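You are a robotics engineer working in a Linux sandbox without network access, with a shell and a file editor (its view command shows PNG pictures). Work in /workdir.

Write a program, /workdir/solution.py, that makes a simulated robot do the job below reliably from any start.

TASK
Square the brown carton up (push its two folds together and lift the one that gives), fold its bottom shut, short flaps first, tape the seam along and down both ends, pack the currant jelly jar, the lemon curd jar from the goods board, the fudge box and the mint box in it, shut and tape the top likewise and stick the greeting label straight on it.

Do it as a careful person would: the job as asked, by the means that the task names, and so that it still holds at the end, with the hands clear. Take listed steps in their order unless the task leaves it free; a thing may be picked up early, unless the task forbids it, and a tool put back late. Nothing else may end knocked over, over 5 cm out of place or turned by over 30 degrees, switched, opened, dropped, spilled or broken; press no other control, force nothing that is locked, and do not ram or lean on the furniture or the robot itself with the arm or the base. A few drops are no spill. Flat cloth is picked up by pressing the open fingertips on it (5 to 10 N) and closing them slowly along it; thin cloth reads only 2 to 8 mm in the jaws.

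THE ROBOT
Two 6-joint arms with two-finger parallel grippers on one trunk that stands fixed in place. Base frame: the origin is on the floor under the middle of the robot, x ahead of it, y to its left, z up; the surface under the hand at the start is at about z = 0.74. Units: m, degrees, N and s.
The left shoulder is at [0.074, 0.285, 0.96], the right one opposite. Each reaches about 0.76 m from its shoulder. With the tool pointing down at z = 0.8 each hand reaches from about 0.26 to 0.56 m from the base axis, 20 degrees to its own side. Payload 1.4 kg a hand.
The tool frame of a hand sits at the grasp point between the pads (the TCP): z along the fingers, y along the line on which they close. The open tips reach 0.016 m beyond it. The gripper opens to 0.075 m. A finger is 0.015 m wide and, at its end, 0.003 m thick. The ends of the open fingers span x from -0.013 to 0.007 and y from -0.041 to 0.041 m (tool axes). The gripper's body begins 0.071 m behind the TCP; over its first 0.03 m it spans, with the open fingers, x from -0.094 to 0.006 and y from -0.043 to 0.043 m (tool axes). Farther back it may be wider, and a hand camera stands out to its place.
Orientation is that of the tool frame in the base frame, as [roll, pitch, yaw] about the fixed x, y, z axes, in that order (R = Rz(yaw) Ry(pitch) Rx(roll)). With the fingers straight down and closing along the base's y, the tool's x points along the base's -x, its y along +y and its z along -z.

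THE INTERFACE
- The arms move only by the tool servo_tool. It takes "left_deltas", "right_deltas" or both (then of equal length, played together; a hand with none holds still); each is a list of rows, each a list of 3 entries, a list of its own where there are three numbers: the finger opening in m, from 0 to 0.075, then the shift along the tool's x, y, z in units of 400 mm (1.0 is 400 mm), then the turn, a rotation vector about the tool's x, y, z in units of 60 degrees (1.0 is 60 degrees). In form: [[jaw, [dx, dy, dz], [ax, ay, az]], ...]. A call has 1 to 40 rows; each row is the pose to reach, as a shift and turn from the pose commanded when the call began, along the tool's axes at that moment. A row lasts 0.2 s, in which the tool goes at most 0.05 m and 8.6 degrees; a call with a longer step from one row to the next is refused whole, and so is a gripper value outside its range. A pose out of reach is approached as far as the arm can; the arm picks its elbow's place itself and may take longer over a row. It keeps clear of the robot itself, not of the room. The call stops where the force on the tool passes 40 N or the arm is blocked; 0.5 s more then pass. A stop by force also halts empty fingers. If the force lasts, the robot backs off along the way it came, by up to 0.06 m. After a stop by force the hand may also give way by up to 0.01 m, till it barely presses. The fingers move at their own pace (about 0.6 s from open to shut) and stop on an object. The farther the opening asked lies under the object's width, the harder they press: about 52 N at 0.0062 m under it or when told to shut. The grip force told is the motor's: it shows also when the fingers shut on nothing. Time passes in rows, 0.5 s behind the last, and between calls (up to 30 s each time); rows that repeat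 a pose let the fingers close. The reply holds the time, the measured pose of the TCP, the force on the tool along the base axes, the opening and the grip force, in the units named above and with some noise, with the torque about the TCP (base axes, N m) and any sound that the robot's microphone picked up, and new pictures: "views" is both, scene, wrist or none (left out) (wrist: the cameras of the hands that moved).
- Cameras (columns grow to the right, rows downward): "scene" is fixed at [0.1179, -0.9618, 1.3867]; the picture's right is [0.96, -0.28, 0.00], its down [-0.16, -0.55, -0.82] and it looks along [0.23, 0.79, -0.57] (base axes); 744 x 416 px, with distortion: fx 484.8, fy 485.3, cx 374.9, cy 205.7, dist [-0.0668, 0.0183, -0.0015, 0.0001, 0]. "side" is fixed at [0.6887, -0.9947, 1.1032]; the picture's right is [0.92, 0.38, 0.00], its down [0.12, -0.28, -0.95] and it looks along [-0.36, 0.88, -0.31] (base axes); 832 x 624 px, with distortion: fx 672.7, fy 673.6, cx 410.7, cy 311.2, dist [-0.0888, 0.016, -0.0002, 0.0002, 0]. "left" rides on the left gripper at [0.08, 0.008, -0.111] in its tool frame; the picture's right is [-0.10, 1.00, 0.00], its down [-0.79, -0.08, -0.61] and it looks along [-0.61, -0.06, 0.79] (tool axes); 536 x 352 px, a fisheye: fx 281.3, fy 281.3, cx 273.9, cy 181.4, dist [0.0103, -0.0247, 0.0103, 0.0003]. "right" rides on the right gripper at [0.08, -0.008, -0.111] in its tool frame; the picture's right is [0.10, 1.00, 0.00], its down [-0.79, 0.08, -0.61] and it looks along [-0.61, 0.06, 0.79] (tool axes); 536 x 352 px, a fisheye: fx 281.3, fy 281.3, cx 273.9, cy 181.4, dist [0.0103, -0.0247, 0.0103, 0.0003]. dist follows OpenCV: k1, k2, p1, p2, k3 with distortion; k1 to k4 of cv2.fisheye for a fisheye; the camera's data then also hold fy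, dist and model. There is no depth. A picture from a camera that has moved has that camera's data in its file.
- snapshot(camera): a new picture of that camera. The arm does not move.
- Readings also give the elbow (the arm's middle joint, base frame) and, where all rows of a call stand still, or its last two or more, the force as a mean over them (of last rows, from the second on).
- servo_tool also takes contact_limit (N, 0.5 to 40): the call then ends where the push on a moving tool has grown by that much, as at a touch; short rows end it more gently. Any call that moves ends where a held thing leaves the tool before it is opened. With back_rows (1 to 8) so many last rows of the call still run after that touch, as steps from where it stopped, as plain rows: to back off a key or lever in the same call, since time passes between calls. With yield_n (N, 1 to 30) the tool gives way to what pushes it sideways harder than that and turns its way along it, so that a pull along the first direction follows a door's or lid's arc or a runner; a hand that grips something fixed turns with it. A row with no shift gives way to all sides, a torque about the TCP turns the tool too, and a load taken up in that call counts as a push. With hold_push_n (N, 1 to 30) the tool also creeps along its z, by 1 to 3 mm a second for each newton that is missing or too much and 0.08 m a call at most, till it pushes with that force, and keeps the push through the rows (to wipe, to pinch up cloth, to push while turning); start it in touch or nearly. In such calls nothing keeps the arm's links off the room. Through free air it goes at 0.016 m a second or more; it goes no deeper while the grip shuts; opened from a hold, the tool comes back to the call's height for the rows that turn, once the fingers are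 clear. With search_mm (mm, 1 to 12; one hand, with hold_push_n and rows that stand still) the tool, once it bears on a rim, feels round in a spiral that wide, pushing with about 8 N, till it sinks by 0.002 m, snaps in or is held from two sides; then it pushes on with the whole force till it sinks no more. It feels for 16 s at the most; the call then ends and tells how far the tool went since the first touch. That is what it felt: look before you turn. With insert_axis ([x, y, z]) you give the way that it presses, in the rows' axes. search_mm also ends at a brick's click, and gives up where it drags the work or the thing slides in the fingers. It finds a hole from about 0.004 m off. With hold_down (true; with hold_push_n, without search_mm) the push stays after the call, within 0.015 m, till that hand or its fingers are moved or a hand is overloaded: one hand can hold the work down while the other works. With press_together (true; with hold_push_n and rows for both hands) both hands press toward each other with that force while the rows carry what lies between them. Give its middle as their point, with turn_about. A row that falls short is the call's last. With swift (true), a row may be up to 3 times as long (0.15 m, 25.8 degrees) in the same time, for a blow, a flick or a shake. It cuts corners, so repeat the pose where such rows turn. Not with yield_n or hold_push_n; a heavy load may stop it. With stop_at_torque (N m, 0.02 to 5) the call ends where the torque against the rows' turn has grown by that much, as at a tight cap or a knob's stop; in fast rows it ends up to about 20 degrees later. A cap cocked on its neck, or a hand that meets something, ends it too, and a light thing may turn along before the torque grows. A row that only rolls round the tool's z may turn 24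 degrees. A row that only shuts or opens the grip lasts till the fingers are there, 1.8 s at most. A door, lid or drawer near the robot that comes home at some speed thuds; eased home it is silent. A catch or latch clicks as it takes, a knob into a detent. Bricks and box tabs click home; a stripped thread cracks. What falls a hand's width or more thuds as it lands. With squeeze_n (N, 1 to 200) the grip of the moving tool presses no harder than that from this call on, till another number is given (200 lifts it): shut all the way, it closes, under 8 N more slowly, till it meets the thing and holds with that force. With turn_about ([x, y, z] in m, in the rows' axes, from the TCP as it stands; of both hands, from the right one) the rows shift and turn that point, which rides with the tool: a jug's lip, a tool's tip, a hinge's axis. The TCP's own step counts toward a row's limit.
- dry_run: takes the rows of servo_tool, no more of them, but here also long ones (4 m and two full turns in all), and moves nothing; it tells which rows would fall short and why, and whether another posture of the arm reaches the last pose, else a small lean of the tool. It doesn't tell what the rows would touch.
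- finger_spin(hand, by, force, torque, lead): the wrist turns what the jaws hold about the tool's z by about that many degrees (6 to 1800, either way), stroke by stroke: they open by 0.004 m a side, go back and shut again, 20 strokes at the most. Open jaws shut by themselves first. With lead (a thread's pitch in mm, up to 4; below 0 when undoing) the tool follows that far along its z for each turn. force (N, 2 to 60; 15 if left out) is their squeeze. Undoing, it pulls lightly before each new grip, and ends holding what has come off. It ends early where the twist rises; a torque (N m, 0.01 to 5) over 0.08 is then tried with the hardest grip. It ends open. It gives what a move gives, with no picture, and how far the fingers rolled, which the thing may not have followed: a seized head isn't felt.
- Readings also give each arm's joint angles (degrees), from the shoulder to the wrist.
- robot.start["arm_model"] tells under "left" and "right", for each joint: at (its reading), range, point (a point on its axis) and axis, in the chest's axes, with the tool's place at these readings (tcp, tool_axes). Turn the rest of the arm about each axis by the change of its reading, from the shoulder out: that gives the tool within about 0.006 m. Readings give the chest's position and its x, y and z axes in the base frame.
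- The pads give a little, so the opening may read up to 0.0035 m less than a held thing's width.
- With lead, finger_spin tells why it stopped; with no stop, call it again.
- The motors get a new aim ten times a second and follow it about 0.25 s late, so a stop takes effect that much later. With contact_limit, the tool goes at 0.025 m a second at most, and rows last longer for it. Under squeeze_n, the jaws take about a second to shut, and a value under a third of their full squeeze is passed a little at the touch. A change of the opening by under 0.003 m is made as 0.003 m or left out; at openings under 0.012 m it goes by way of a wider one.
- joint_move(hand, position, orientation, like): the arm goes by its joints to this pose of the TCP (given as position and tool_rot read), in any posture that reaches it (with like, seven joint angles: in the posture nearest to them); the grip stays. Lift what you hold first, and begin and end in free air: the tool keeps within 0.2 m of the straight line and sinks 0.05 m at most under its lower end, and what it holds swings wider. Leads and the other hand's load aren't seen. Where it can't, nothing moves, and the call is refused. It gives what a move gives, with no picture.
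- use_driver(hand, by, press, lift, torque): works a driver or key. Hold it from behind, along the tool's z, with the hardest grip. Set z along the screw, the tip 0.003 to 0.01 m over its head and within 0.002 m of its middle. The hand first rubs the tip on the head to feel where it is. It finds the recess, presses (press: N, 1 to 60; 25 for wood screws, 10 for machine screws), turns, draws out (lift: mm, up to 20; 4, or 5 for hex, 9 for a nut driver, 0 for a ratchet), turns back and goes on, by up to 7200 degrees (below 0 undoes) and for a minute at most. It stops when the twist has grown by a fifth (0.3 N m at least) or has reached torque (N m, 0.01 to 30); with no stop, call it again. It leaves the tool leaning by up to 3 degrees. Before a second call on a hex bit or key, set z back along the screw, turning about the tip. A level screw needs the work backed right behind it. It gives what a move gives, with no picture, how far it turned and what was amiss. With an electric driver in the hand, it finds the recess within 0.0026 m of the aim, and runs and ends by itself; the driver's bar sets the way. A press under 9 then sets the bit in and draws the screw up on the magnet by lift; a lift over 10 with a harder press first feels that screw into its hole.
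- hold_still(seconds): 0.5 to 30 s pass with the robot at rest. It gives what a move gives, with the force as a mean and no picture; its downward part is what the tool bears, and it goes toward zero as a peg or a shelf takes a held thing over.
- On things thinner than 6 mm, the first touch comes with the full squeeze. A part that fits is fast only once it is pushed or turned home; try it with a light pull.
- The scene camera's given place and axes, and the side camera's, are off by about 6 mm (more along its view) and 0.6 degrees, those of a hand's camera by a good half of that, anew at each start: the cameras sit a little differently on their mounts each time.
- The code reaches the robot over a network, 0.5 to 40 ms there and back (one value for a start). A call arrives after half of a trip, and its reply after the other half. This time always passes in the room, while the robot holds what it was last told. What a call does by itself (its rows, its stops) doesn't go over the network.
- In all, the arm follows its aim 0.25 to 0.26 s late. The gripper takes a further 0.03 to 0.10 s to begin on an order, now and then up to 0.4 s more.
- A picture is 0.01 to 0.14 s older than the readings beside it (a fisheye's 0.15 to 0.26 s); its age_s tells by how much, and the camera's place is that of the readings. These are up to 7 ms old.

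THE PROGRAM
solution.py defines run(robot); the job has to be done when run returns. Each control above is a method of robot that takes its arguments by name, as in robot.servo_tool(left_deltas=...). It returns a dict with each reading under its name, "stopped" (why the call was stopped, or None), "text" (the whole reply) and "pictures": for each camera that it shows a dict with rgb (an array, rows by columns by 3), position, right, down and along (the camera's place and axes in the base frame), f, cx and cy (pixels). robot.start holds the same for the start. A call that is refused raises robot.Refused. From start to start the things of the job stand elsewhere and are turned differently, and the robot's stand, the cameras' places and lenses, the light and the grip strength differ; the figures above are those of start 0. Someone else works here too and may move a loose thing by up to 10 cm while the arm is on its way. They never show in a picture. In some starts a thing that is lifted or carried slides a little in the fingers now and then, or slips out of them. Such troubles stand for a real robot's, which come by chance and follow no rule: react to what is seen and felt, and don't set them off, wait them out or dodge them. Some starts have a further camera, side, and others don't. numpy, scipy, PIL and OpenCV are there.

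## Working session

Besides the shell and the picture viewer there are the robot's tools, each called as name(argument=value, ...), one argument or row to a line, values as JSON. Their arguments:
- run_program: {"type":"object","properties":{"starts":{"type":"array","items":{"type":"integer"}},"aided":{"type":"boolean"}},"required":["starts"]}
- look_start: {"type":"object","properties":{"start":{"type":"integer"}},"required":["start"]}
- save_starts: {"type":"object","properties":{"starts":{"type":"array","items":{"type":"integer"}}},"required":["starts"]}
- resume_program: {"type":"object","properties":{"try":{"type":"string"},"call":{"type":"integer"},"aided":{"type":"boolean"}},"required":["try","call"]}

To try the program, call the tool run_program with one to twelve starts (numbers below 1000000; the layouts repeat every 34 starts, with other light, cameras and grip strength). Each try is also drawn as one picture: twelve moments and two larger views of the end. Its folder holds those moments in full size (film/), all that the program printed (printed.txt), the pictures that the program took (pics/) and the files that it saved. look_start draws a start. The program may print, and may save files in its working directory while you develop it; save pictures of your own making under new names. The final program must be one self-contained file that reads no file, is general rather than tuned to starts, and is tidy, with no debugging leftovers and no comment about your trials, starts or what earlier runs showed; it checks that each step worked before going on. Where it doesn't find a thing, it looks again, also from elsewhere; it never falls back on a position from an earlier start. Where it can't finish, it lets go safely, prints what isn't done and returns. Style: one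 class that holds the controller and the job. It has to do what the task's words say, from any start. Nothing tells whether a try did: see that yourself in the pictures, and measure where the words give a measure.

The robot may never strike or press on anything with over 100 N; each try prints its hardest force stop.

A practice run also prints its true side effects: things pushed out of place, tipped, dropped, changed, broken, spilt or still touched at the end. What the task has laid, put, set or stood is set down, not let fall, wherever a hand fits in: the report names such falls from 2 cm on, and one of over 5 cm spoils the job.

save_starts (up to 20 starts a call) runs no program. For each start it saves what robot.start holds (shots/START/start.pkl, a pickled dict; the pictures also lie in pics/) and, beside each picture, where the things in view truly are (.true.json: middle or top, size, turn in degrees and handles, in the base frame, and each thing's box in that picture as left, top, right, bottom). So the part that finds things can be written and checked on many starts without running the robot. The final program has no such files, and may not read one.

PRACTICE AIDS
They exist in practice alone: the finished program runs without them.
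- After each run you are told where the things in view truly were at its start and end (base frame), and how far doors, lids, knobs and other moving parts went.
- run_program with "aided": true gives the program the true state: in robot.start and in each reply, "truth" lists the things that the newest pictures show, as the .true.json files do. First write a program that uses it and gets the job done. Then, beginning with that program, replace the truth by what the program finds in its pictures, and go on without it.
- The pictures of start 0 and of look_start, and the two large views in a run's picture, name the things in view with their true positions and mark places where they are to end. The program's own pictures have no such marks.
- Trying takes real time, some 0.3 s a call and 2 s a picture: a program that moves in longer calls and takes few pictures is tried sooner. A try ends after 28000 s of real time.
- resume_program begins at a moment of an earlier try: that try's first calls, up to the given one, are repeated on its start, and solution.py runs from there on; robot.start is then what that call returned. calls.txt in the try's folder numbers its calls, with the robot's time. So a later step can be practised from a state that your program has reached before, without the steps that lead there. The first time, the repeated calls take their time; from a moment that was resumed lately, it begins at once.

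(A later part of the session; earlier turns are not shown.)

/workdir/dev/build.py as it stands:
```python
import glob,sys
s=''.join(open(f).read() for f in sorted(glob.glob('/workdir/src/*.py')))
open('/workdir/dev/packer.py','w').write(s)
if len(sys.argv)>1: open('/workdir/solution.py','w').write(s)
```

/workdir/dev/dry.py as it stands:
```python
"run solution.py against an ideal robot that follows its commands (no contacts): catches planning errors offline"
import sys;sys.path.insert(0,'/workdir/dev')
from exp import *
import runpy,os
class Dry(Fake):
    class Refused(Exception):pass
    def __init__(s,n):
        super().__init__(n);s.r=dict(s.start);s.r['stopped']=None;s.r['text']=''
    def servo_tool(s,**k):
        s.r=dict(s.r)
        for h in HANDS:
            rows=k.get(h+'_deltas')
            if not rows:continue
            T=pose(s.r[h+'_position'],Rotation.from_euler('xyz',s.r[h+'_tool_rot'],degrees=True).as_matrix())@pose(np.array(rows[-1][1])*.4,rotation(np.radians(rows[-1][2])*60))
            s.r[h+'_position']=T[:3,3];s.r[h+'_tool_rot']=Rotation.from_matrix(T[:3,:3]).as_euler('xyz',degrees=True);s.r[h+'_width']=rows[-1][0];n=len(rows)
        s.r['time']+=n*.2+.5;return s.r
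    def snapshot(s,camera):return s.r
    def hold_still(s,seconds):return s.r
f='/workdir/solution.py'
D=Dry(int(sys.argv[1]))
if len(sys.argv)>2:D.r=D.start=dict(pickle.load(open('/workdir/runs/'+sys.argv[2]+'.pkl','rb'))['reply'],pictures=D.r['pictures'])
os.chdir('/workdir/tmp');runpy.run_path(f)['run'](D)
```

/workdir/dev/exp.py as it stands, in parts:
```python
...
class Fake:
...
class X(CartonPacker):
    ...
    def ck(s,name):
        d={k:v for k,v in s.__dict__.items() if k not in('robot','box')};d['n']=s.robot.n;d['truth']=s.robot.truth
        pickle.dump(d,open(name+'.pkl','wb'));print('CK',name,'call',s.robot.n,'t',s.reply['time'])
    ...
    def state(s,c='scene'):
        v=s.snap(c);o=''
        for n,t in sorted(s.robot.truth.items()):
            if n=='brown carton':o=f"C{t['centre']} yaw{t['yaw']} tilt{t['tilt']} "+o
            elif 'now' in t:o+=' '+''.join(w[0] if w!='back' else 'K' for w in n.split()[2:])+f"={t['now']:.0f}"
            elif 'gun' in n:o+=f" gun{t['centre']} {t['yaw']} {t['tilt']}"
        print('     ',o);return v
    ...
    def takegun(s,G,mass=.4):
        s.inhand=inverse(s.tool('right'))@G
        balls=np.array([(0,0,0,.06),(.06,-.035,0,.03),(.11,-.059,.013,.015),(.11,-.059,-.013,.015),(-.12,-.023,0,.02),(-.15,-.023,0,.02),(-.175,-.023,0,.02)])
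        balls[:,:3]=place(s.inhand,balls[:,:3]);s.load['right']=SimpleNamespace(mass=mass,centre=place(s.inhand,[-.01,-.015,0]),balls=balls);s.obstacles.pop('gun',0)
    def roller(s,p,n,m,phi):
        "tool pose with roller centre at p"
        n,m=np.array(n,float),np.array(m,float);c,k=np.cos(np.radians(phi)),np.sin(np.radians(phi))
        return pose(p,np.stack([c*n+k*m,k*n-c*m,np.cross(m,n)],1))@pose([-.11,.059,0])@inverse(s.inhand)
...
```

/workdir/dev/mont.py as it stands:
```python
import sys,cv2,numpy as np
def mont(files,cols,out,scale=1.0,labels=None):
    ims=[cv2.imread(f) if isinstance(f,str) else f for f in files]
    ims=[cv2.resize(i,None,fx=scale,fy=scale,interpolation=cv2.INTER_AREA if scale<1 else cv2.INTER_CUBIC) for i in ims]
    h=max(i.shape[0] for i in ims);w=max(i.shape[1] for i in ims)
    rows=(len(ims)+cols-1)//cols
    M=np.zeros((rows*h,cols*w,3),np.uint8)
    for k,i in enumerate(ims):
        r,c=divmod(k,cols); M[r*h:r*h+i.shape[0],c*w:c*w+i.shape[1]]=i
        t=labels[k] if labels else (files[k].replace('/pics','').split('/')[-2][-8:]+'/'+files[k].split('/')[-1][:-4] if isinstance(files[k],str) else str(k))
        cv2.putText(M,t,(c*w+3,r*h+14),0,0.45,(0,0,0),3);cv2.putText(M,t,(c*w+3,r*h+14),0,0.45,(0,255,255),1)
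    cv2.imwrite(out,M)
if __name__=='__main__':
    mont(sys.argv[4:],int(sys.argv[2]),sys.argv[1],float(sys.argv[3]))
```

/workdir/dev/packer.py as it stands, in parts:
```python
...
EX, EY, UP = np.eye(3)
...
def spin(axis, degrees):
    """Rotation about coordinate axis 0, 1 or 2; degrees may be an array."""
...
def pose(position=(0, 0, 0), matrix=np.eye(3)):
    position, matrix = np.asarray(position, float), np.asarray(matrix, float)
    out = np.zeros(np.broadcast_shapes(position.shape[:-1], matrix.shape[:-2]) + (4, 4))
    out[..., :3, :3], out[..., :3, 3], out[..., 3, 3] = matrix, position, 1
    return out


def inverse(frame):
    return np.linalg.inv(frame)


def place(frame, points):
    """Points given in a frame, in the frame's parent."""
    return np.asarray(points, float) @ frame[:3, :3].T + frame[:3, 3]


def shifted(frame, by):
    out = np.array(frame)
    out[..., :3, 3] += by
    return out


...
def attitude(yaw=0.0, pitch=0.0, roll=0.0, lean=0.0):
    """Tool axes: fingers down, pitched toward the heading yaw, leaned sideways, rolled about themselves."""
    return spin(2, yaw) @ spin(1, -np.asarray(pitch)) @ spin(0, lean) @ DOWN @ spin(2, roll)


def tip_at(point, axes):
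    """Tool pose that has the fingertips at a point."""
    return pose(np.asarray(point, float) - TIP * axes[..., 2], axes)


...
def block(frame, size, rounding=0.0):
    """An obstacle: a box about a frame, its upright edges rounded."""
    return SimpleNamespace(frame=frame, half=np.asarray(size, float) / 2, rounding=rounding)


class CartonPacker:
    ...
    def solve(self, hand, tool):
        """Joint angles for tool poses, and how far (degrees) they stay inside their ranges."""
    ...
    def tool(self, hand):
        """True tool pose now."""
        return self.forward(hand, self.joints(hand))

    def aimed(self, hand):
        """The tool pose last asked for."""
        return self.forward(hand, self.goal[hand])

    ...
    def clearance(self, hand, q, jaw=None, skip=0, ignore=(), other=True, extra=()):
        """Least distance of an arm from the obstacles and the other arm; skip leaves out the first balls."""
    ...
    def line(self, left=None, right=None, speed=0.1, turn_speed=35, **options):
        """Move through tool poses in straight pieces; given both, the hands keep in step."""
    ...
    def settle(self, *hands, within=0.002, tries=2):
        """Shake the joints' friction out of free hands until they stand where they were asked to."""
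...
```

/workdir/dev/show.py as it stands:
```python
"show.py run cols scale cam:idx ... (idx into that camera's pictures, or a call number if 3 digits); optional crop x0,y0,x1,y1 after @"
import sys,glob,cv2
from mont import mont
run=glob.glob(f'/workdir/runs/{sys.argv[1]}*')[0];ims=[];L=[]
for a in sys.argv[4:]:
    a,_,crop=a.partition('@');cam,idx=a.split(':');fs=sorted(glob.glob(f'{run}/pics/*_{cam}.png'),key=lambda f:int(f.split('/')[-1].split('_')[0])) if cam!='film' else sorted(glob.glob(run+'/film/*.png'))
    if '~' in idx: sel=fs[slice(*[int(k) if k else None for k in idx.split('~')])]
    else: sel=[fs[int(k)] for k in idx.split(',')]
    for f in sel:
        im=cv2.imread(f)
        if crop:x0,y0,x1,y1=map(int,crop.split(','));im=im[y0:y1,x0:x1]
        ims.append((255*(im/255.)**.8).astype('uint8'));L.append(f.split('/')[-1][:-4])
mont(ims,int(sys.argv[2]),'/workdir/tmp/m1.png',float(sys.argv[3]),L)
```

resume_program(
  try="049_start3",
  call=141,
  aided=true,
)

```text
start 3: the program ran to its end; ended at 308 s after 19 calls; force stops 0; side effects: visit carton back bottom is still touched; visit carton front bottom is still touched; visit gun is still touched; picture: runs/050_start3/film.png
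truly, at the start (base frame, m): brown carton middle [0.469, -0.156, 0.742], turned -86.0 degrees; currant jelly jar middle [0.5, 0.061, 0.784], turned 170.0 degrees; brown carton inside top [0.425, -0.159, 0.818], turned -86.0 degrees; lemon curd jar middle [0.411, 0.077, 0.784], turned 170.0 degrees; fudge box middle [0.516, 0.155, 0.769], turned 170.0 degrees; mint box middle [0.427, 0.17, 0.769], turned 170.0 degrees; greeting label middle [0.71, 0.081, 0.815], turned -79.0 degrees; brown carton left bottom flap middle [0.382, -0.132, 0.748], turned to 0.0 degrees (shut 90.0, open 0.0); brown carton front bottom flap middle [0.38, -0.162, 0.742], turned to 0.0 degrees (shut 90.0, open 0.0); brown carton left wall middle [0.467, -0.126, 0.748], turned to 2.0 degrees (shut 90.0, open 0.0); brown carton back bottom flap middle [0.391, -0.312, 0.751], turned to 0.0 degrees (shut 90.0, open 0.0); brown carton right bottom flap middle [0.397, -0.341, 0.744], turned to -0.0 degrees (shut 90.0, open 0.0); brown carton left top flap middle [0.552, -0.12, 0.748], turned to 0.0 degrees (shut 90.0, open 0.0); goods board middle [0.463, 0.115, 0.744], turned 170.0 degrees; brown carton back wall middle [0.479, -0.305, 0.751], turned to 178.0 degrees (shut 90.0, open 0.0); brown carton front top flap middle [0.558, -0.15, 0.742], turned to 0.0 degrees (shut 90.0, open 0.0)
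truly, at the end (base frame, m): brown carton middle [0.512, -0.15, 0.866], turned 111.0 degrees; currant jelly jar middle [0.5, 0.061, 0.784], turned 170.0 degrees; brown carton inside top [0.44, -0.177, 0.911], turned 111.0 degrees; lemon curd jar middle [0.411, 0.077, 0.784], turned 170.0 degrees; mint box middle [0.427, 0.17, 0.769], turned 170.0 degrees; greeting label middle [0.71, 0.081, 0.815], turned -79.0 degrees; brown carton right bottom flap middle [0.414, -0.112, 0.913], turned to 90.0 degrees (shut 90.0, open 0.0); brown carton back bottom flap middle [0.403, -0.188, 0.917], turned to 90.3 degrees (shut 90.0, open 0.0); brown carton front bottom flap middle [0.476, -0.164, 0.917], turned to 90.3 degrees (shut 90.0, open 0.0); brown carton right wall middle [0.401, -0.076, 0.866], turned to 88.6 degrees (shut 90.0, open 0.0); red tape gun middle [0.455, -0.213, 1.079], turned -67.0 degrees; brown carton back wall middle [0.367, -0.201, 0.866], turned to 91.4 degrees (shut 90.0, open 0.0); brown carton left bottom flap middle [0.464, -0.24, 0.913], turned to 90.0 degrees (shut 90.0, open 0.0); brown carton right top flap middle [0.402, -0.076, 0.781], turned to -0.0 degrees (shut 90.0, open 0.0); brown carton left wall middle [0.477, -0.276, 0.866], turned to 88.6 degrees (shut 90.0, open 0.0); brown carton back top flap middle [0.367, -0.201, 0.778], turned to 0.5 degrees (shut 90.0, open 0.0)
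truly, parts that move: brown carton left bottom flap turns from 90 (shut) to 0 (open) degrees: 0 at the start, 0 to 90 on the way, 90 at the end; brown carton front bottom flap turns from 90 (shut) to 0 (open) degrees: 0 at the start, 0 to 90.3 on the way, 90.3 at the end; brown carton left wall turns from 90 (shut) to 0 (open) degrees: 2 at the start, 2 to 88.7 on the way, 88.6 at the end; brown carton back bottom flap turns from 90 (shut) to 0 (open) degrees: 0 at the start, 0 to 90.3 on the way, 90.3 at the end; brown carton right bottom flap turns from 90 (shut) to 0 (open) degrees: -0 at the start, -0 to 90 on the way, 90 at the end; brown carton left top flap turns from 90 (shut) to 0 (open) degrees: 0 at the start, 0 to 0 on the way, 0 at the end; brown carton back wall turns from 90 (shut) to 0 (open) degrees: 178 at the start, 91.3 to 178 on the way, 91.4 at the end; brown carton front top flap turns from 90 (shut) to 0 (open) degrees: 0 at the start, 0 to 1.3 on the way, 1.3 at the end
33.56108613412515
[146] 289s held |l tip[ 0.419 -0.126 0.926] e[-3 4 4] r[1 0 0] F[ 2 -2 11] w25.1
      C[0.512, -0.15, 0.866] yaw111.0 tilt90  Kbf=90 Kw=91 fbf=90 lbf=90 lw=89 rbf=90 rtf=-0 rw=89 gun[0.441, -0.508, 0.808] 54.0 0
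box [ 0.439 -0.176  0.866] x [-0.35  0.94  0.  ] z [ 0.  0. -1.] shear 1.4 res 0.0009
[149] 298s near roller [ 0.49  -0.308  0.879] e [ 1. -0.  0.] r [ 0. -0. -0.] F [ 0. -0. -4.] w 0.0218
      C[0.512, -0.15, 0.866] yaw111.0 tilt90  Kbf=90 Kw=91 fbf=90 lbf=90 lw=89 rbf=90 rtf=-0 rw=89 gun[0.496, -0.322, 1.032] -66.0 91
CK near call 150 t 298.0
   [151] None ['heard: rip']
[151] 300s wall roller [ 0.483 -0.285  0.879] e [1. 3. 1.] r [ 1.  0. -0.] F [ 5. -4. -2.] w 0.0218
      C[0.512, -0.15, 0.866] yaw111.0 tilt90  Kbf=90 Kw=91 fbf=90 lbf=90 lw=89 rbf=90 rtf=-0 rw=89 gun[0.49, -0.301, 1.033] -65.0 91
[153] 303s up roller [ 0.479 -0.25   0.927] e [-3. 39.  9.] r [ 5. -0.  4.] F [ 2. -0. -4.] w 0.0218
      C[0.512, -0.15, 0.866] yaw111.0 tilt90  Kbf=90 Kw=91 fbf=90 lbf=90 lw=89 rbf=90 rtf=-0 rw=89 gun[0.486, -0.274, 1.079] -49.0 93
   [155] None ['heard: snap, rip']
[155] 304s corner roller [ 0.466 -0.25   0.928] e [-11.  26.  -4.] r [4. 2. 2.] F [ 1. -1. -2.] w 0.0218
      C[0.512, -0.15, 0.866] yaw111.0 tilt90  Kbf=90 Kw=91 fbf=90 lbf=90 lw=89 rbf=90 rtf=-0 rw=89 gun[0.478, -0.272, 1.079] -66.0 90
   [157] None ['heard: rip, rip']
[157] 308s top roller [ 0.446 -0.196  0.928] e [-7. 16. -4.] r [2. 1. 1.] F [ 2. -0.  2.] w 0.0218
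      C[0.512, -0.15, 0.866] yaw111.0 tilt90  Kbf=90 Kw=91 fbf=90 lbf=90 lw=89 rbf=90 rtf=-0 rw=89 gun[0.455, -0.213, 1.079] -67.0 90
CK top call 160 t 307.5
```

```bash
cd /workdir/dev; rm -f ../tmp/m1.png; python3 show.py 050 2 1.3 side:-4~@150,60,650,420
```

```text
(no output)
```

View /workdir/tmp/m1.png

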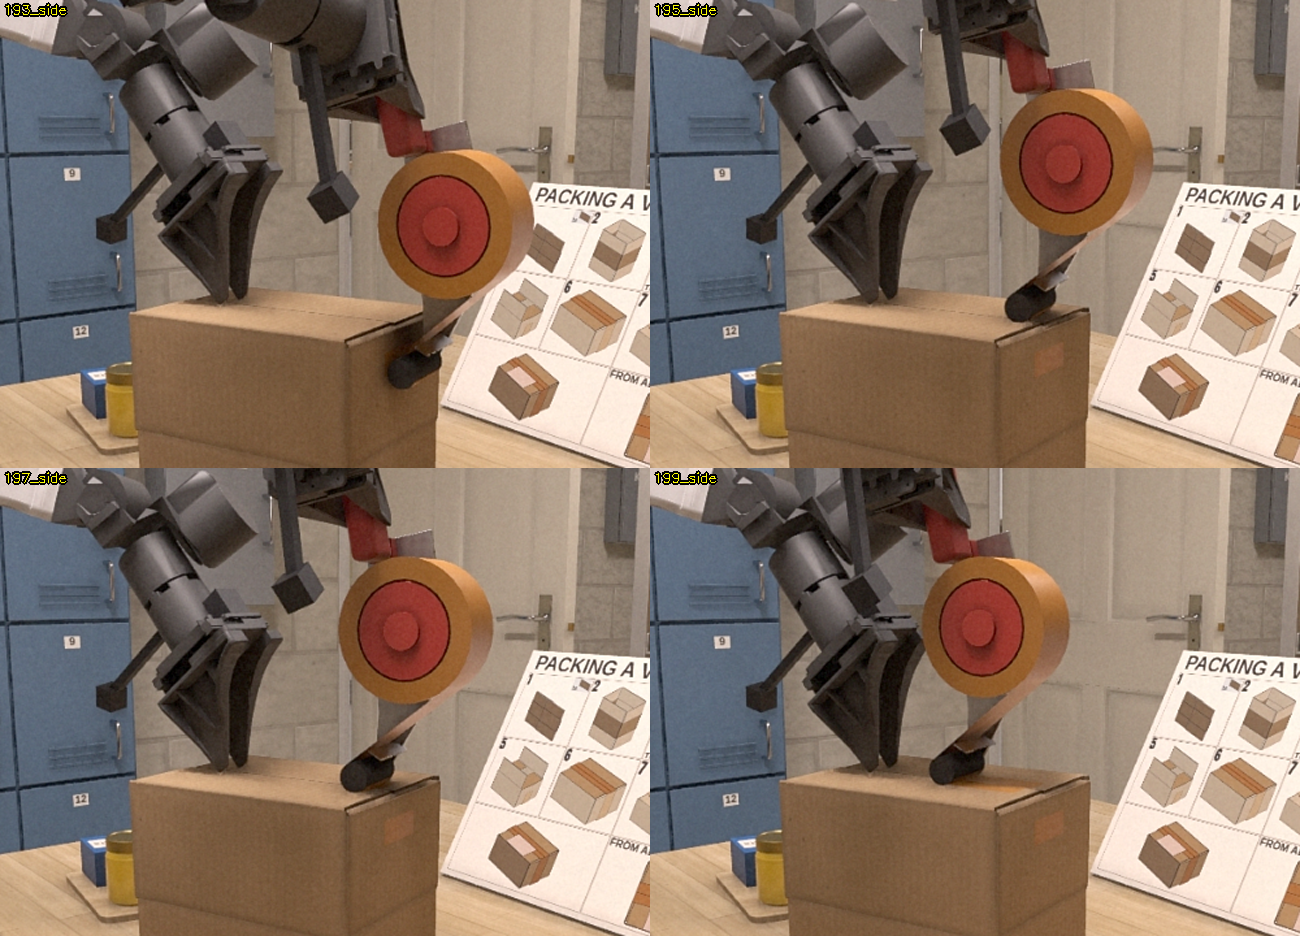

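```bash
cd /workdir/dev
rm -f ../tmp/m1.png; python3 - <<'E'
import cv2,glob,numpy as np
r='/workdir/runs/050_start3/pics/'
print(sorted(glob.glob(r+'*.png'))[-4:])
a=cv2.resize(cv2.imread(r+'199_side.png')[260:380,290:510],None,fx=4,fy=4,interpolation=cv2.INTER_CUBIC)
s=cv2.imread(sorted(glob.glob(r+'*scene.png'))[-1]);s=cv2.resize(s[100:300,300:560],None,fx=2.4,fy=2.4,interpolation=cv2.INTER_CUBIC)
w=cv2.resize(cv2.imread(sorted(glob.glob(r+'*right.png'))[-1]),None,fx=1.5,fy=1.5)
im=np.zeros((1010,1510,3),np.uint8);im[:480,:880]=a;im[:480,885:885+624]=s;im[482:,:804]=w
cv2.imwrite('/workdir/tmp/m1.png',im)
E
cat ../runs/050*/calls.txt | tail -12 | cut -c1-200
```

```text
['/workdir/runs/050_start3/pics/197_side.png', '/workdir/runs/050_start3/pics/199_side.png', '/workdir/runs/050_start3/pics/200_right.png', '/workdir/runs/050_start3/pics/201_scene.png']
149 298.0 s servo_tool
150 298.1 s snapshot
151 300.0 s servo_tool
152 300.1 s snapshot
153 302.7 s servo_tool
154 302.7 s snapshot
155 304.5 s servo_tool
156 304.5 s snapshot
157 307.5 s servo_tool
158 307.5 s snapshot
159 307.6 s snapshot
160 307.6 s snapshot
```

View /workdir/tmp/m1.png

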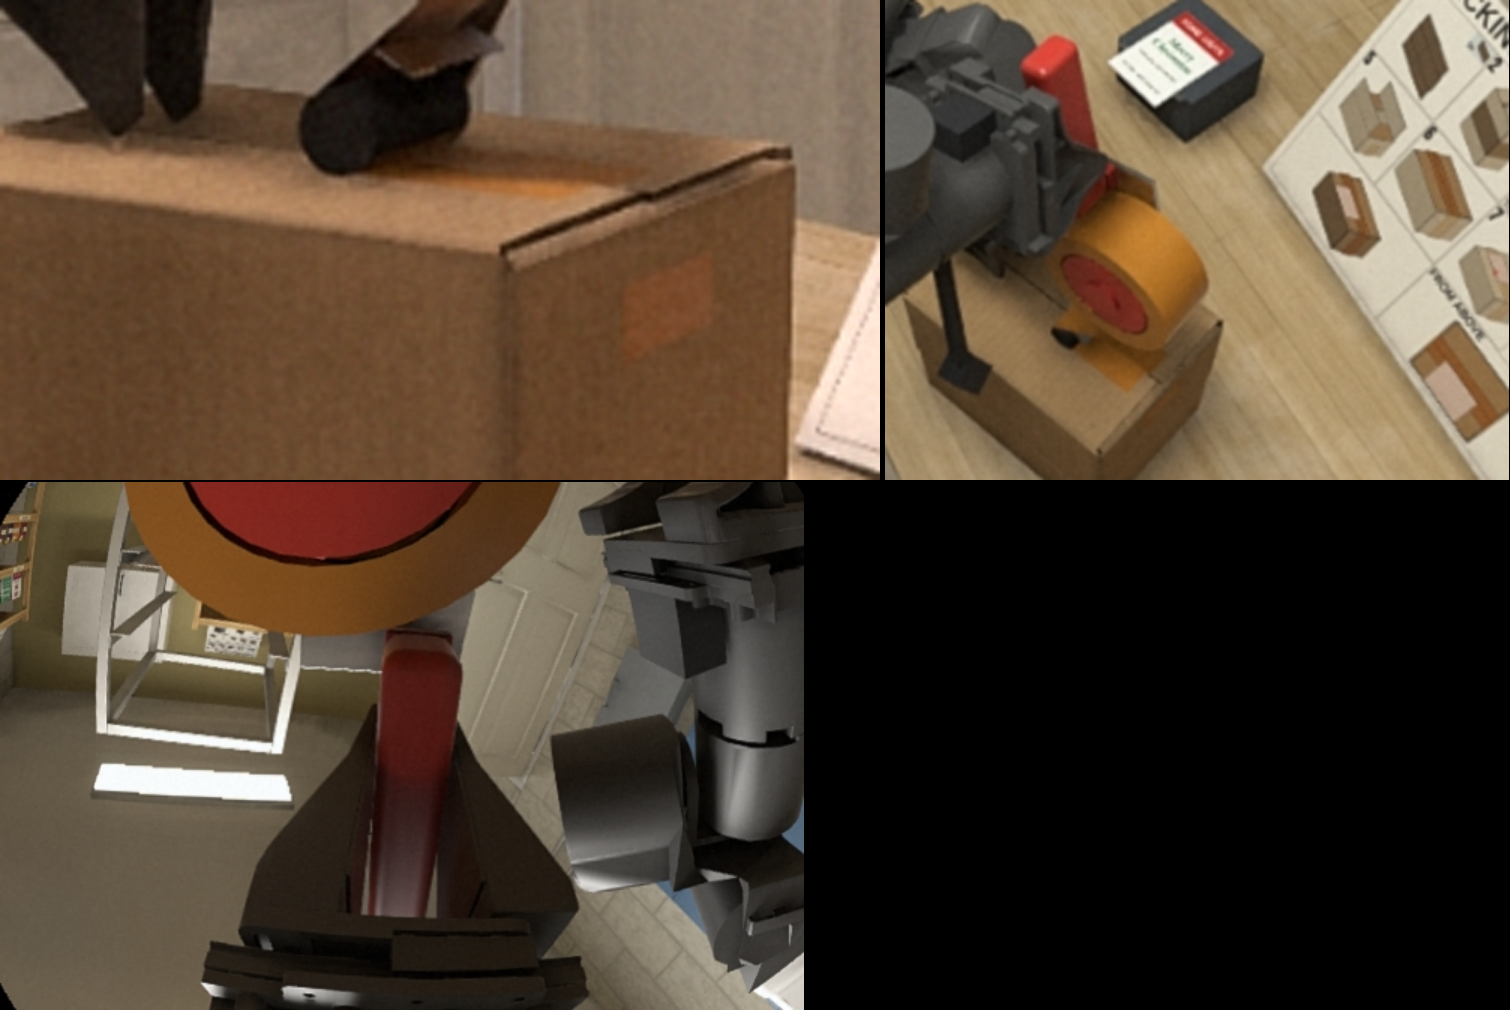

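```bash
cd /workdir; cat >> dev/exp.py <<'E'
    def rl(s,tag=''):
        "roller in carton terms: along, across, height over the top"
        m=s.B[:3,0];c=place(s.B,[0,0,.0528*np.sign(s.B[2,2])]);A=np.stack([m,np.cross(UP,m),UP]);p=place(s.tool('right')@s.inhand,[.11,-.059,0])
        F=A@np.array(s.reply['right_ft_force']);print(f"[{s.robot.n}]",tag,(A@(p-c)*1e3).round(),'F',F.round())
E
cat > solution.py <<'E'
import sys;sys.path.insert(0,'/workdir/dev')
from exp import *
def run(robot):
    b=X(robot,'050_start3/near');B=b.B;m=B[:3,0];c=place(B,[0,0,-.0528]);r=.013;e=c-.108*m
    P=lambda p,phi=-15:b.roller(p,-UP,m,phi)
    b.line(right=P(e-(r+.015)*m-.058*UP),speed=.03)
    for F in(0,1,2,3,4):b.line(right=P(e-r*m-.058*UP),speed=.02,hold=2,push={'right':F*m});b.rl(F)
    b.state('side')
    for d in(50,42,34,26,18,10,4):b.line(right=P(e-r*m-d*.001*UP),speed=.02,hold=1,push={'right':4*m+UP});b.rl(d)
    b.state('side');b.ck('edge')
    b.line(right=P(e-r*m),speed=.02,hold=2,push={'right':0*m});b.rl('relax')
    b.line(right=[P(e+r*(-np.cos(a)*m+np.sin(a)*UP)) for a in np.radians([30,60,90])],speed=.02,hold=1);b.rl('corner')
    for F in(1,2,3,4):b.line(right=P(e+r*UP+.005*m),speed=.02,hold=2,push={'right':-F*UP});b.rl(F)
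    for d in range(12,75,8):b.line(right=P(e+r*UP+d*.001*m),speed=.02,hold=1,push={'right':1.2*m-4*UP});b.rl(d)
    b.state('side');b.ck('top')
E
python3 dev/dry.py 3 050_start3/near 2>&1 | grep -v "^ " | cut -c1-170|tail -1
```

```text
CK top call 180 t 329.7000000000005
```

resume_program(
  try="050_start3",
  call=150,
  aided=true,
)

```text
start 3: the program ran to its end; ended at 331 s after 30 calls; force stops 0; side effects: visit carton back bottom is still touched; visit carton front bottom is still touched; visit gun is still touched; picture: runs/051_start3/film.png
truly, at the start (base frame, m): brown carton middle [0.469, -0.156, 0.742], turned -86.0 degrees; currant jelly jar middle [0.5, 0.061, 0.784], turned 170.0 degrees; brown carton inside top [0.425, -0.159, 0.818], turned -86.0 degrees; lemon curd jar middle [0.411, 0.077, 0.784], turned 170.0 degrees; fudge box middle [0.516, 0.155, 0.769], turned 170.0 degrees; mint box middle [0.427, 0.17, 0.769], turned 170.0 degrees; greeting label middle [0.71, 0.081, 0.815], turned -79.0 degrees; brown carton left bottom flap middle [0.382, -0.132, 0.748], turned to 0.0 degrees (shut 90.0, open 0.0); brown carton front bottom flap middle [0.38, -0.162, 0.742], turned to 0.0 degrees (shut 90.0, open 0.0); brown carton left wall middle [0.467, -0.126, 0.748], turned to 2.0 degrees (shut 90.0, open 0.0); brown carton back bottom flap middle [0.391, -0.312, 0.751], turned to 0.0 degrees (shut 90.0, open 0.0); brown carton right bottom flap middle [0.397, -0.341, 0.744], turned to -0.0 degrees (shut 90.0, open 0.0); brown carton left top flap middle [0.552, -0.12, 0.748], turned to 0.0 degrees (shut 90.0, open 0.0); goods board middle [0.463, 0.115, 0.744], turned 170.0 degrees; brown carton back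 wall middle [0.479, -0.305, 0.751], turned to 178.0 degrees (shut 90.0, open 0.0); brown carton front top flap middle [0.558, -0.15, 0.742], turned to 0.0 degrees (shut 90.0, open 0.0)
truly, at the end (base frame, m): brown carton middle [0.512, -0.15, 0.866], turned 111.0 degrees; currant jelly jar middle [0.5, 0.061, 0.784], turned 170.0 degrees; brown carton inside top [0.44, -0.177, 0.911], turned 111.0 degrees; lemon curd jar middle [0.411, 0.077, 0.784], turned 170.0 degrees; mint box middle [0.427, 0.17, 0.769], turned 170.0 degrees; greeting label middle [0.71, 0.081, 0.815], turned -79.0 degrees; brown carton right bottom flap middle [0.414, -0.112, 0.913], turned to 90.0 degrees (shut 90.0, open 0.0); brown carton back bottom flap middle [0.403, -0.188, 0.917], turned to 90.3 degrees (shut 90.0, open 0.0); brown carton front bottom flap middle [0.476, -0.163, 0.917], turned to 90.3 degrees (shut 90.0, open 0.0); brown carton right wall middle [0.401, -0.076, 0.866], turned to 88.6 degrees (shut 90.0, open 0.0); red tape gun middle [0.457, -0.22, 1.08], turned -69.0 degrees; brown carton back wall middle [0.367, -0.201, 0.866], turned to 91.4 degrees (shut 90.0, open 0.0); brown carton left bottom flap middle [0.464, -0.239, 0.913], turned to 90.0 degrees (shut 90.0, open 0.0); brown carton right top flap middle [0.402, -0.076, 0.781], turned to -0.0 degrees (shut 90.0, open 0.0); brown carton left wall middle [0.477, -0.276, 0.866], turned to 88.6 degrees (shut 90.0, open 0.0); brown carton back top flap middle [0.367, -0.201, 0.778], turned to 0.4 degrees (shut 90.0, open 0.0)
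truly, parts that move: brown carton left bottom flap turns from 90 (shut) to 0 (open) degrees: 0 at the start, 0 to 90 on the way, 90 at the end; brown carton front bottom flap turns from 90 (shut) to 0 (open) degrees: 0 at the start, 0 to 90.3 on the way, 90.3 at the end; brown carton left wall turns from 90 (shut) to 0 (open) degrees: 2 at the start, 2 to 88.7 on the way, 88.6 at the end; brown carton back bottom flap turns from 90 (shut) to 0 (open) degrees: 0 at the start, 0 to 90.3 on the way, 90.3 at the end; brown carton right bottom flap turns from 90 (shut) to 0 (open) degrees: -0 at the start, -0 to 90 on the way, 90 at the end; brown carton left top flap turns from 90 (shut) to 0 (open) degrees: 0 at the start, 0 to 0 on the way, 0 at the end; brown carton back wall turns from 90 (shut) to 0 (open) degrees: 178 at the start, 91.3 to 178 on the way, 91.4 at the end; brown carton front top flap turns from 90 (shut) to 0 (open) degrees: 0 at the start, 0 to 1.3 on the way, 1.2 at the end
[152] 0 [-122.   -3.  -54.] F [-3. -2. -2.]
[153] 1 [-119.   -4.  -54.] F [-2. -3. -4.]
[154] 2 [-119.   -4.  -54.] F [-4. -2. -2.]
[155] 3 [-119.   -4.  -55.] F [-4. -2. -4.]
[156] 4 [-118.   -4.  -55.] F [-4. -3. -3.]
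      C[0.512, -0.15, 0.866] yaw111.0 tilt90  Kbf=90 Kw=91 fbf=90 lbf=90 lw=89 rbf=90 rtf=-0 rw=89 gun[0.49, -0.3, 1.018] -63.0 91
[158] 50 [-118.   -4.  -47.] F [-3.  0. -7.]
[159] 42 [-118.   -4.  -39.] F [-4.  0. -7.]
[160] 34 [-117.   -4.  -31.] F [-3. -0. -6.]
   [161] None ['heard: rip']
[161] 26 [-117.   -4.  -22.] F [-4. -0. -8.]
   [162] None ['heard: rip']
[162] 18 [-117.   -4.  -14.] F [-4. -1. -5.]
[163] 10 [-116.   -6.   -4.] F [-4. -1. -6.]
[164] 4 [-87. -15.   8.] F [-0.  0. -7.]
      C[0.512, -0.15, 0.866] yaw111.0 tilt90  Kbf=90 Kw=91 fbf=90 lbf=90 lw=89 rbf=90 rtf=-0 rw=89 gun[0.488, -0.275, 1.08] -47.0 94
CK edge call 165 t 313.9
[166] relax [-118.   -6.    6.] F [ 1.  0. -6.]
[167] corner [-108.   -2.   13.] F [-1.  1. -8.]
[168] 1 [-102.    1.   12.] F [-1. -2. -2.]
[169] 2 [-101.    5.    8.] F [-1. -1. -3.]
[170] 3 [-101.    4.    9.] F [-1. -2. -1.]
[171] 4 [-101.    4.    9.] F [-1. -2. -0.]
   [172] None ['heard: rip']
[172] 12 [-85.   3.   9.] F [-2.  0. -0.]
[173] 20 [-77.   3.   9.] F [-1. -3.  1.]
[174] 28 [-70.   3.   9.] F [-2. -3.  1.]
   [175] None ['heard: rip']
[175] 36 [-61.   3.   9.] F [-2. -2.  2.]
[176] 44 [-53.   3.   9.] F [-0. -3.  0.]
   [177] None ['heard: rip']
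[177] 52 [-46.   3.   9.] F [-1. -2. -0.]
[178] 60 [-37.   3.   9.] F [-1. -3.  1.]
[179] 68 [-30.   3.   9.] F [-2. -2.  0.]
      C[0.512, -0.15, 0.866] yaw111.0 tilt90  Kbf=90 Kw=91 fbf=90 lbf=90 lw=89 rbf=90 rtf=-0 rw=89 gun[0.457, -0.22, 1.08] -69.0 90
CK top call 180 t 331.2
```

```bash
cd /workdir/dev; rm -f ../tmp/m1.png; python3 show.py 051 3 2.2 side:-3~@290,200,520,400; head -12 ../runs/051*/printed.txt
```

```text
[152] 0 [-122.   -3.  -54.] F [-3. -2. -2.]
[153] 1 [-119.   -4.  -54.] F [-2. -3. -4.]
[154] 2 [-119.   -4.  -54.] F [-4. -2. -2.]
[155] 3 [-119.   -4.  -55.] F [-4. -2. -4.]
[156] 4 [-118.   -4.  -55.] F [-4. -3. -3.]
      C[0.512, -0.15, 0.866] yaw111.0 tilt90  Kbf=90 Kw=91 fbf=90 lbf=90 lw=89 rbf=90 rtf=-0 rw=89 gun[0.49, -0.3, 1.018] -63.0 91
[158] 50 [-118.   -4.  -47.] F [-3.  0. -7.]
[159] 42 [-118.   -4.  -39.] F [-4.  0. -7.]
[160] 34 [-117.   -4.  -31.] F [-3. -0. -6.]
   [161] None ['heard: rip']
[161] 26 [-117.   -4.  -22.] F [-4. -0. -8.]
   [162] None ['heard: rip']
```

View /workdir/tmp/m1.png

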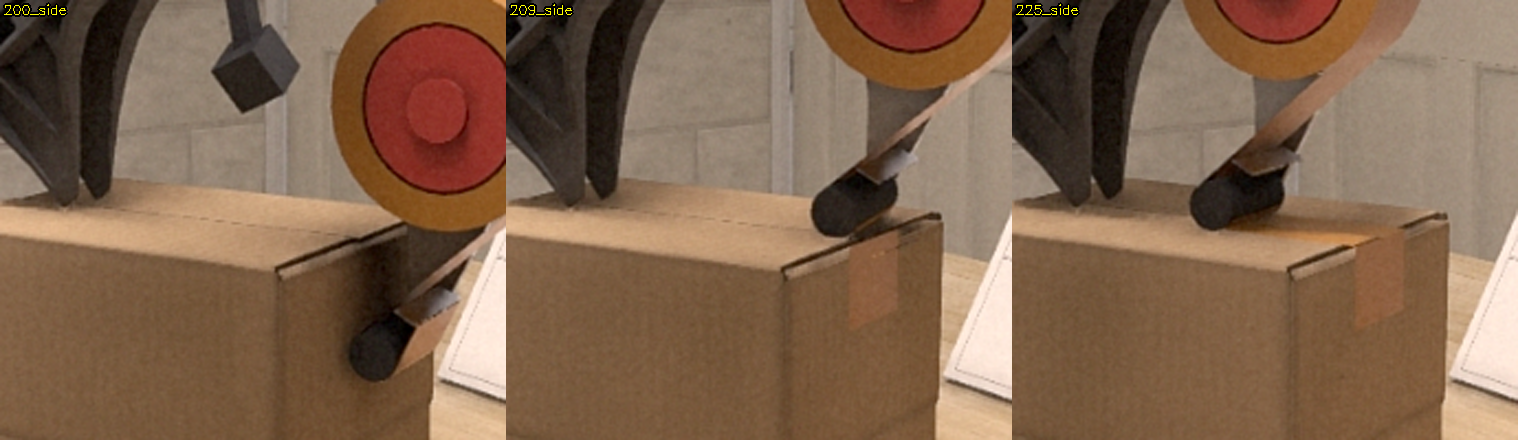

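```bash
cd /workdir
cat > solution.py <<'E'
import sys;sys.path.insert(0,'/workdir/dev')
from exp import *
def run(robot):
    b=X(robot,'051_start3/top');B=b.B;m=B[:3,0];c=place(B,[0,0,-.0528]);r=.013
    P=lambda x,h=0,phi=-15:b.roller(c+x*m+(r+h)*UP,-UP,m,phi)
    H=b.aimed('left');b.line(left=shifted(H,.01*UP),speed=.02,push={'left':0*UP});b.line(left=shifted(H,.05*UP+.06*m));b.state('side')
    b.line(left=pose([.33,.36,.95],attitude(10,20)),speed=.2)
    b.line(right=P(-.035,.012),speed=.02,push={'right':0*UP});b.state('side');b.ck('free')
    for x,dwell in((-.013,3),(.013,0)):
        b.line(right=P(x,.008),speed=.03,push={'right':0*UP});b.settle('right',within=0);b.rl('over')
        for F in(0,1,2,3,4,5,6,7):
            b.line(right=P(x),speed=.01,hold=1+5*dwell,push={'right':-F*UP});b.rl(F)
            if 'rip' in b.reply['text'].replace('grip',''):break
    for x in np.arange(.018,.1,.005):b.line(right=P(x,0,-15-35*x/.1),speed=.02,push={'right':1.5*m-7*UP});b.rl(round(x*1e3))
    b.state('side');b.ck('end')
E
python3 dev/dry.py 3 051_start3/top 2>&1 | grep -v "^ " | cut -c1-170|tail -1
```

```text
CK end call 226 t 407.29999999999995
```

resume_program(
  try="051_start3",
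  call=180,
  aided=true,
)

```text
start 3: the program ran to its end; ended at 396 s after 41 calls; force stops 0; side effects: visit gun is still touched; picture: runs/052_start3/film.png
truly, at the start (base frame, m): brown carton middle [0.469, -0.156, 0.742], turned -86.0 degrees; currant jelly jar middle [0.5, 0.061, 0.784], turned 170.0 degrees; brown carton inside top [0.425, -0.159, 0.818], turned -86.0 degrees; lemon curd jar middle [0.411, 0.077, 0.784], turned 170.0 degrees; fudge box middle [0.516, 0.155, 0.769], turned 170.0 degrees; mint box middle [0.427, 0.17, 0.769], turned 170.0 degrees; greeting label middle [0.71, 0.081, 0.815], turned -79.0 degrees; brown carton left bottom flap middle [0.382, -0.132, 0.748], turned to 0.0 degrees (shut 90.0, open 0.0); brown carton front bottom flap middle [0.38, -0.162, 0.742], turned to 0.0 degrees (shut 90.0, open 0.0); brown carton left wall middle [0.467, -0.126, 0.748], turned to 2.0 degrees (shut 90.0, open 0.0); brown carton back bottom flap middle [0.391, -0.312, 0.751], turned to 0.0 degrees (shut 90.0, open 0.0); brown carton right bottom flap middle [0.397, -0.341, 0.744], turned to -0.0 degrees (shut 90.0, open 0.0); brown carton left top flap middle [0.552, -0.12, 0.748], turned to 0.0 degrees (shut 90.0, open 0.0); goods board middle [0.463, 0.115, 0.744], turned 170.0 degrees; brown carton back wall middle [0.479, -0.305, 0.751], turned to 178.0 degrees (shut 90.0, open 0.0); brown carton front top flap middle [0.558, -0.15, 0.742], turned to 0.0 degrees (shut 90.0, open 0.0)
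truly, at the end (base frame, m): brown carton middle [0.512, -0.15, 0.866], turned 111.0 degrees; currant jelly jar middle [0.5, 0.061, 0.784], turned 170.0 degrees; brown carton inside top [0.44, -0.177, 0.911], turned 111.0 degrees; lemon curd jar middle [0.411, 0.077, 0.784], turned 170.0 degrees; fudge box middle [0.516, 0.155, 0.769], turned 170.0 degrees; mint box middle [0.427, 0.17, 0.769], turned 170.0 degrees; greeting label middle [0.71, 0.081, 0.815], turned -79.0 degrees; red tape gun middle [0.375, 0.003, 1.055], turned -66.0 degrees; brown carton right bottom flap middle [0.414, -0.112, 0.913], turned to 89.9 degrees (shut 90.0, open 0.0); brown carton right wall middle [0.401, -0.076, 0.866], turned to 88.6 degrees (shut 90.0, open 0.0); brown carton back bottom flap middle [0.403, -0.188, 0.917], turned to 90.2 degrees (shut 90.0, open 0.0); brown carton front bottom flap middle [0.476, -0.163, 0.917], turned to 90.2 degrees (shut 90.0, open 0.0); brown carton right top flap middle [0.402, -0.075, 0.781], turned to -0.0 degrees (shut 90.0, open 0.0); brown carton back wall middle [0.367, -0.201, 0.866], turned to 91.4 degrees (shut 90.0, open 0.0); goods board middle [0.463, 0.115, 0.744], turned 170.0 degrees; brown carton left bottom flap middle [0.465, -0.239, 0.913], turned to 89.9 degrees (shut 90.0, open 0.0)
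truly, parts that move: brown carton left bottom flap turns from 90 (shut) to 0 (open) degrees: 0 at the start, 0 to 90 on the way, 89.9 at the end; brown carton front bottom flap turns from 90 (shut) to 0 (open) degrees: 0 at the start, 0 to 90.3 on the way, 90.2 at the end; brown carton left wall turns from 90 (shut) to 0 (open) degrees: 2 at the start, 2 to 88.6 on the way, 88.6 at the end; brown carton back bottom flap turns from 90 (shut) to 0 (open) degrees: 0 at the start, 0 to 90.3 on the way, 90.2 at the end; brown carton right bottom flap turns from 90 (shut) to 0 (open) degrees: -0 at the start, -0 to 90 on the way, 89.9 at the end; brown carton left top flap turns from 90 (shut) to 0 (open) degrees: 0 at the start, 0 to 0 on the way, 0 at the end; brown carton back wall turns from 90 (shut) to 0 (open) degrees: 178 at the start, 91.4 to 178 on the way, 91.4 at the end; brown carton front top flap turns from 90 (shut) to 0 (open) degrees: 0 at the start, 0 to 0 on the way, 0 at the end
   [181] None ['heard: rip']
      C[0.512, -0.15, 0.866] yaw111.0 tilt90  Kbf=90 Ktf=0 Kw=91 fbf=90 lbf=90 rbf=90 rtf=-0 rw=89 gun[0.456, -0.219, 1.08] -69.0 90
      C[0.512, -0.15, 0.866] yaw111.0 tilt90  Kbf=90 Kw=91 fbf=90 lbf=90 lw=89 rbf=90 rw=89 gun[0.458, -0.219, 1.101] -63.0 92
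CK free call 186 t 338.2
[189] over [-13.  -0.  22.] F [ 1.  2. -7.]
[190] 0 [-13.  -1.  14.] F [-1. -2. -2.]
[191] 1 [-13.   3.   9.] F [ 0. -1. -3.]
[192] 2 [-12.   5.   8.] F [-1. -1. -1.]
[193] 3 [-13.   4.   8.] F [ 0. -1. -1.]
   [194] None ['heard: rip']
[194] 4 [-13.   4.   9.] F [ 0. -1.  0.]
[197] over [13. -1. 21.] F [-1. -0. -6.]
[198] 0 [13.  1. 14.] F [ 0. -2. -2.]
[199] 1 [13.  5.  8.] F [ 0. -2. -2.]
[200] 2 [14.  3.  9.] F [-0. -3.  1.]
[201] 3 [13.  2.  9.] F [-0. -1. -2.]
[202] 4 [13.  2.  9.] F [-1.  0. -1.]
   [203] None ['heard: rip']
[203] 5 [13.  2.  9.] F [ 0. -1. -0.]
   [204] None ['heard: rip']
[204] 18 [29.  0. 10.] F [-2.  1.  3.]
[205] 23 [34.  1.  9.] F [-2.  1.  4.]
   [206] None ['heard: rip']
[206] 28 [37.  1.  9.] F [-2.  1.  1.]
[207] 33 [43.  0.  9.] F [-3.  2.  1.]
[208] 38 [49. -0.  9.] F [-3.  2.  1.]
   [209] None ['heard: rip']
[209] 43 [55. -0.  9.] F [-2. -0.  3.]
[210] 48 [61. -1.  9.] F [-2.  2.  0.]
[211] 53 [66. -1.  9.] F [-3.  2.  0.]
   [212] None ['heard: rip']
[212] 58 [70. -1.  9.] F [-4.  2. -0.]
[213] 63 [76. -1.  9.] F [-3.  2.  0.]
[214] 68 [79. -2.  9.] F [-3.  3. -1.]
[215] 73 [84. -2.  9.] F [-3.  3.  1.]
   [216] None ['heard: rip']
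[216] 78 [91. -2.  9.] F [-3.  2.  2.]
[217] 83 [94. -3.  8.] F [-3.  4.  1.]
[218] 88 [101.  -3.   8.] F [-3.  2.  0.]
[219] 93 [107.  -3.   8.] F [-2.  1.  3.]
[220] 98 [124.  -6.   0.] F [-0. -0. -1.]
      C[0.512, -0.15, 0.866] yaw111.0 tilt90  Kbf=90 Kw=91 fbf=90 lbf=90 rbf=90 rtf=-0 rw=89 gun[0.375, 0.003, 1.055] -66.0 91
CK end call 221 t 396.2
```

```bash
cd /workdir/dev; rm -f ../tmp/m1.png; python3 show.py 052 3 1.3 side:-3~@130,100,520,420; head -14 ../runs/052*/printed.txt
```

```text
   [181] None ['heard: rip']
      C[0.512, -0.15, 0.866] yaw111.0 tilt90  Kbf=90 Ktf=0 Kw=91 fbf=90 lbf=90 rbf=90 rtf=-0 rw=89 gun[0.456, -0.219, 1.08] -69.0 90
      C[0.512, -0.15, 0.866] yaw111.0 tilt90  Kbf=90 Kw=91 fbf=90 lbf=90 lw=89 rbf=90 rw=89 gun[0.458, -0.219, 1.101] -63.0 92
CK free call 186 t 338.2
[189] over [-13.  -0.  22.] F [ 1.  2. -7.]
[190] 0 [-13.  -1.  14.] F [-1. -2. -2.]
[191] 1 [-13.   3.   9.] F [ 0. -1. -3.]
[192] 2 [-12.   5.   8.] F [-1. -1. -1.]
[193] 3 [-13.   4.   8.] F [ 0. -1. -1.]
   [194] None ['heard: rip']
[194] 4 [-13.   4.   9.] F [ 0. -1.  0.]
[197] over [13. -1. 21.] F [-1. -0. -6.]
[198] 0 [13.  1. 14.] F [ 0. -2. -2.]
[199] 1 [13.  5.  8.] F [ 0. -2. -2.]
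```

View /workdir/tmp/m1.png

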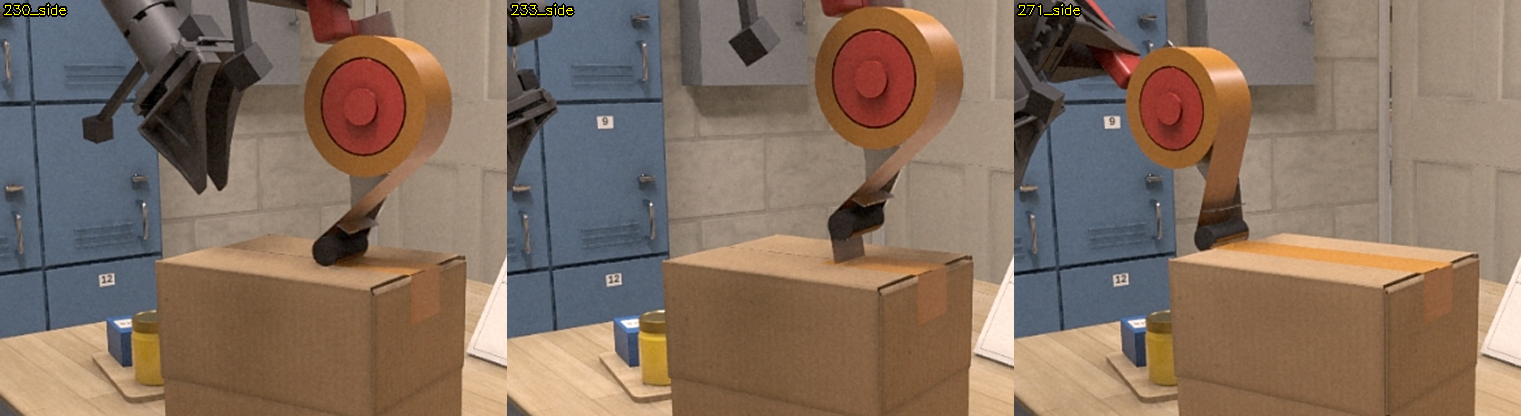

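```bash
cd /workdir
cat > dev/t16.py <<'E'
from exp import *
b=X(Fake(3));r=.013
g=np.array(np.meshgrid(np.arange(-180,30,15),np.arange(15,70,10),np.arange(-180,180,30),indexing='ij')).reshape(3,-1);RL=attitude(*g)
for gx,pitch in((-.088,15),(-.12,30)):
  b.takegun(b.tool('right')@inverse(pose([gx,-.023,0],attitude(0,pitch,180))))
  print(gx,pitch)
  for zt in(.919,.846):
    for cx,cy in((.42,-.25),(.5,-.25),(.42,-.15),(.5,-.15),(.42,-.05),(.5,-.05)):
      o=f'{zt} {cx} {cy}:'
      for psi in range(90,181,15):
        m=spin(2,psi)[:,0];c=np.array([cx,cy,zt]);far=np.cross(m,UP);b.obstacles['carton']=block(pose(c-.1*UP,spin(2,psi)),[.216,.157,.2])
        T=[b.roller(c-(.108+r)*m-.04*UP,-UP,m,-15),b.roller(c-(.108+r)*m+.01*UP,-UP,m,-15),b.roller(c+r*UP,-UP,m,-30),b.roller(c+(.108+r)*m+.01*UP,-UP,m,-48),b.roller(c+(.108+r)*m-.04*UP,-UP,m,-48)]
        q,mg=b.solve('right',np.array(T));v=min(mg.min(),b.clearance('right',q,other=False,ignore=['carton']).min()*1e3)
        if v<0:continue
        TL=np.concatenate([tip_at(c+x*m+y*far+.003*UP,RL) for x in(-.04,0,.04) for y in(0,.03)]);ql,ml=b.solve('left',TL);k=np.flatnonzero(ml>4)
        if not len(k):continue
        own=b.clearance('left',ql[k],jaw=0,skip=14,other=False)*1e3;k=k[own>6]
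        cl=np.min([b.clearance('left',ql[k],jaw=0,skip=14,other=q[j],ignore=['carton']) for j in(3,4)],0)*1e3
        o+=f' {psi}:{v:.0f}/{cl.max():.0f}'
      print(o)
E
cd dev; time python3 t16.py
```

```text
-0.088 15
0.919 0.42 -0.25: 90:10/-27 105:17/-53 120:26/4 135:18/27
0.919 0.5 -0.25: 90:17/-27 105:28/-51 120:38/-24 135:23/-5
0.919 0.42 -0.15: 90:5/-33 105:12/-49 120:21/-21 135:31/26 150:20/33
0.919 0.5 -0.15: 90:8/-46 105:21/-48 120:32/-35 135:37/10 150:22/26 165:1/29
0.919 0.42 -0.05: 105:9/-33 120:18/-30 135:10/19 150:10/39 165:21/44
0.919 0.5 -0.05: 105:2/-57 120:27/-51 135:40/-14 150:34/30 165:17/35
0.846 0.42 -0.25: 90:10/-30 105:17/-49 120:23/10
0.846 0.5 -0.25: 90:17/-38 105:28/-54 120:29/-26 135:11/10
0.846 0.42 -0.15: 90:5/-32 105:12/-45 120:21/-18 135:21/30 150:2/33
0.846 0.5 -0.15: 90:11/-53 105:21/-55 120:32/-37 135:29/17 150:11/31
0.846 0.42 -0.05: 105:9/-28 120:18/-16 135:10/23 150:10/34 165:8/38
0.846 0.5 -0.05: 105:16/-44 120:27/-40 135:40/-8 150:30/32 165:13/31
-0.12 30
0.919 0.42 -0.25: 105:12/-34 120:16/-3 135:21/27 150:4/27
0.919 0.5 -0.25: 105:19/-29 120:27/-31 135:19/-5
0.919 0.42 -0.15: 120:14/-27 135:7/26 165:3/37
0.919 0.5 -0.15: 120:22/-35 135:27/10
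0.919 0.42 -0.05:
0.919 0.5 -0.05: 135:23/-18
0.846 0.42 -0.25: 90:9/19 105:12/-39 120:16/5 135:21/29
0.846 0.5 -0.25: 90:9/10 105:19/-31 120:27/-36 135:29/10 150:7/30
0.846 0.42 -0.15: 105:10/-29 120:14/-18 135:7/30 165:0/31
0.846 0.5 -0.15: 105:14/-14 120:22/-43 135:31/17 150:27/31 165:6/32
0.846 0.42 -0.05: 120:13/-25 180:0/42
0.846 0.5 -0.05: 120:19/-31 135:28/-8 150:34/32 165:8/31
real	0m23.866s
user	0m21.205s
sys	0m2.670s
```

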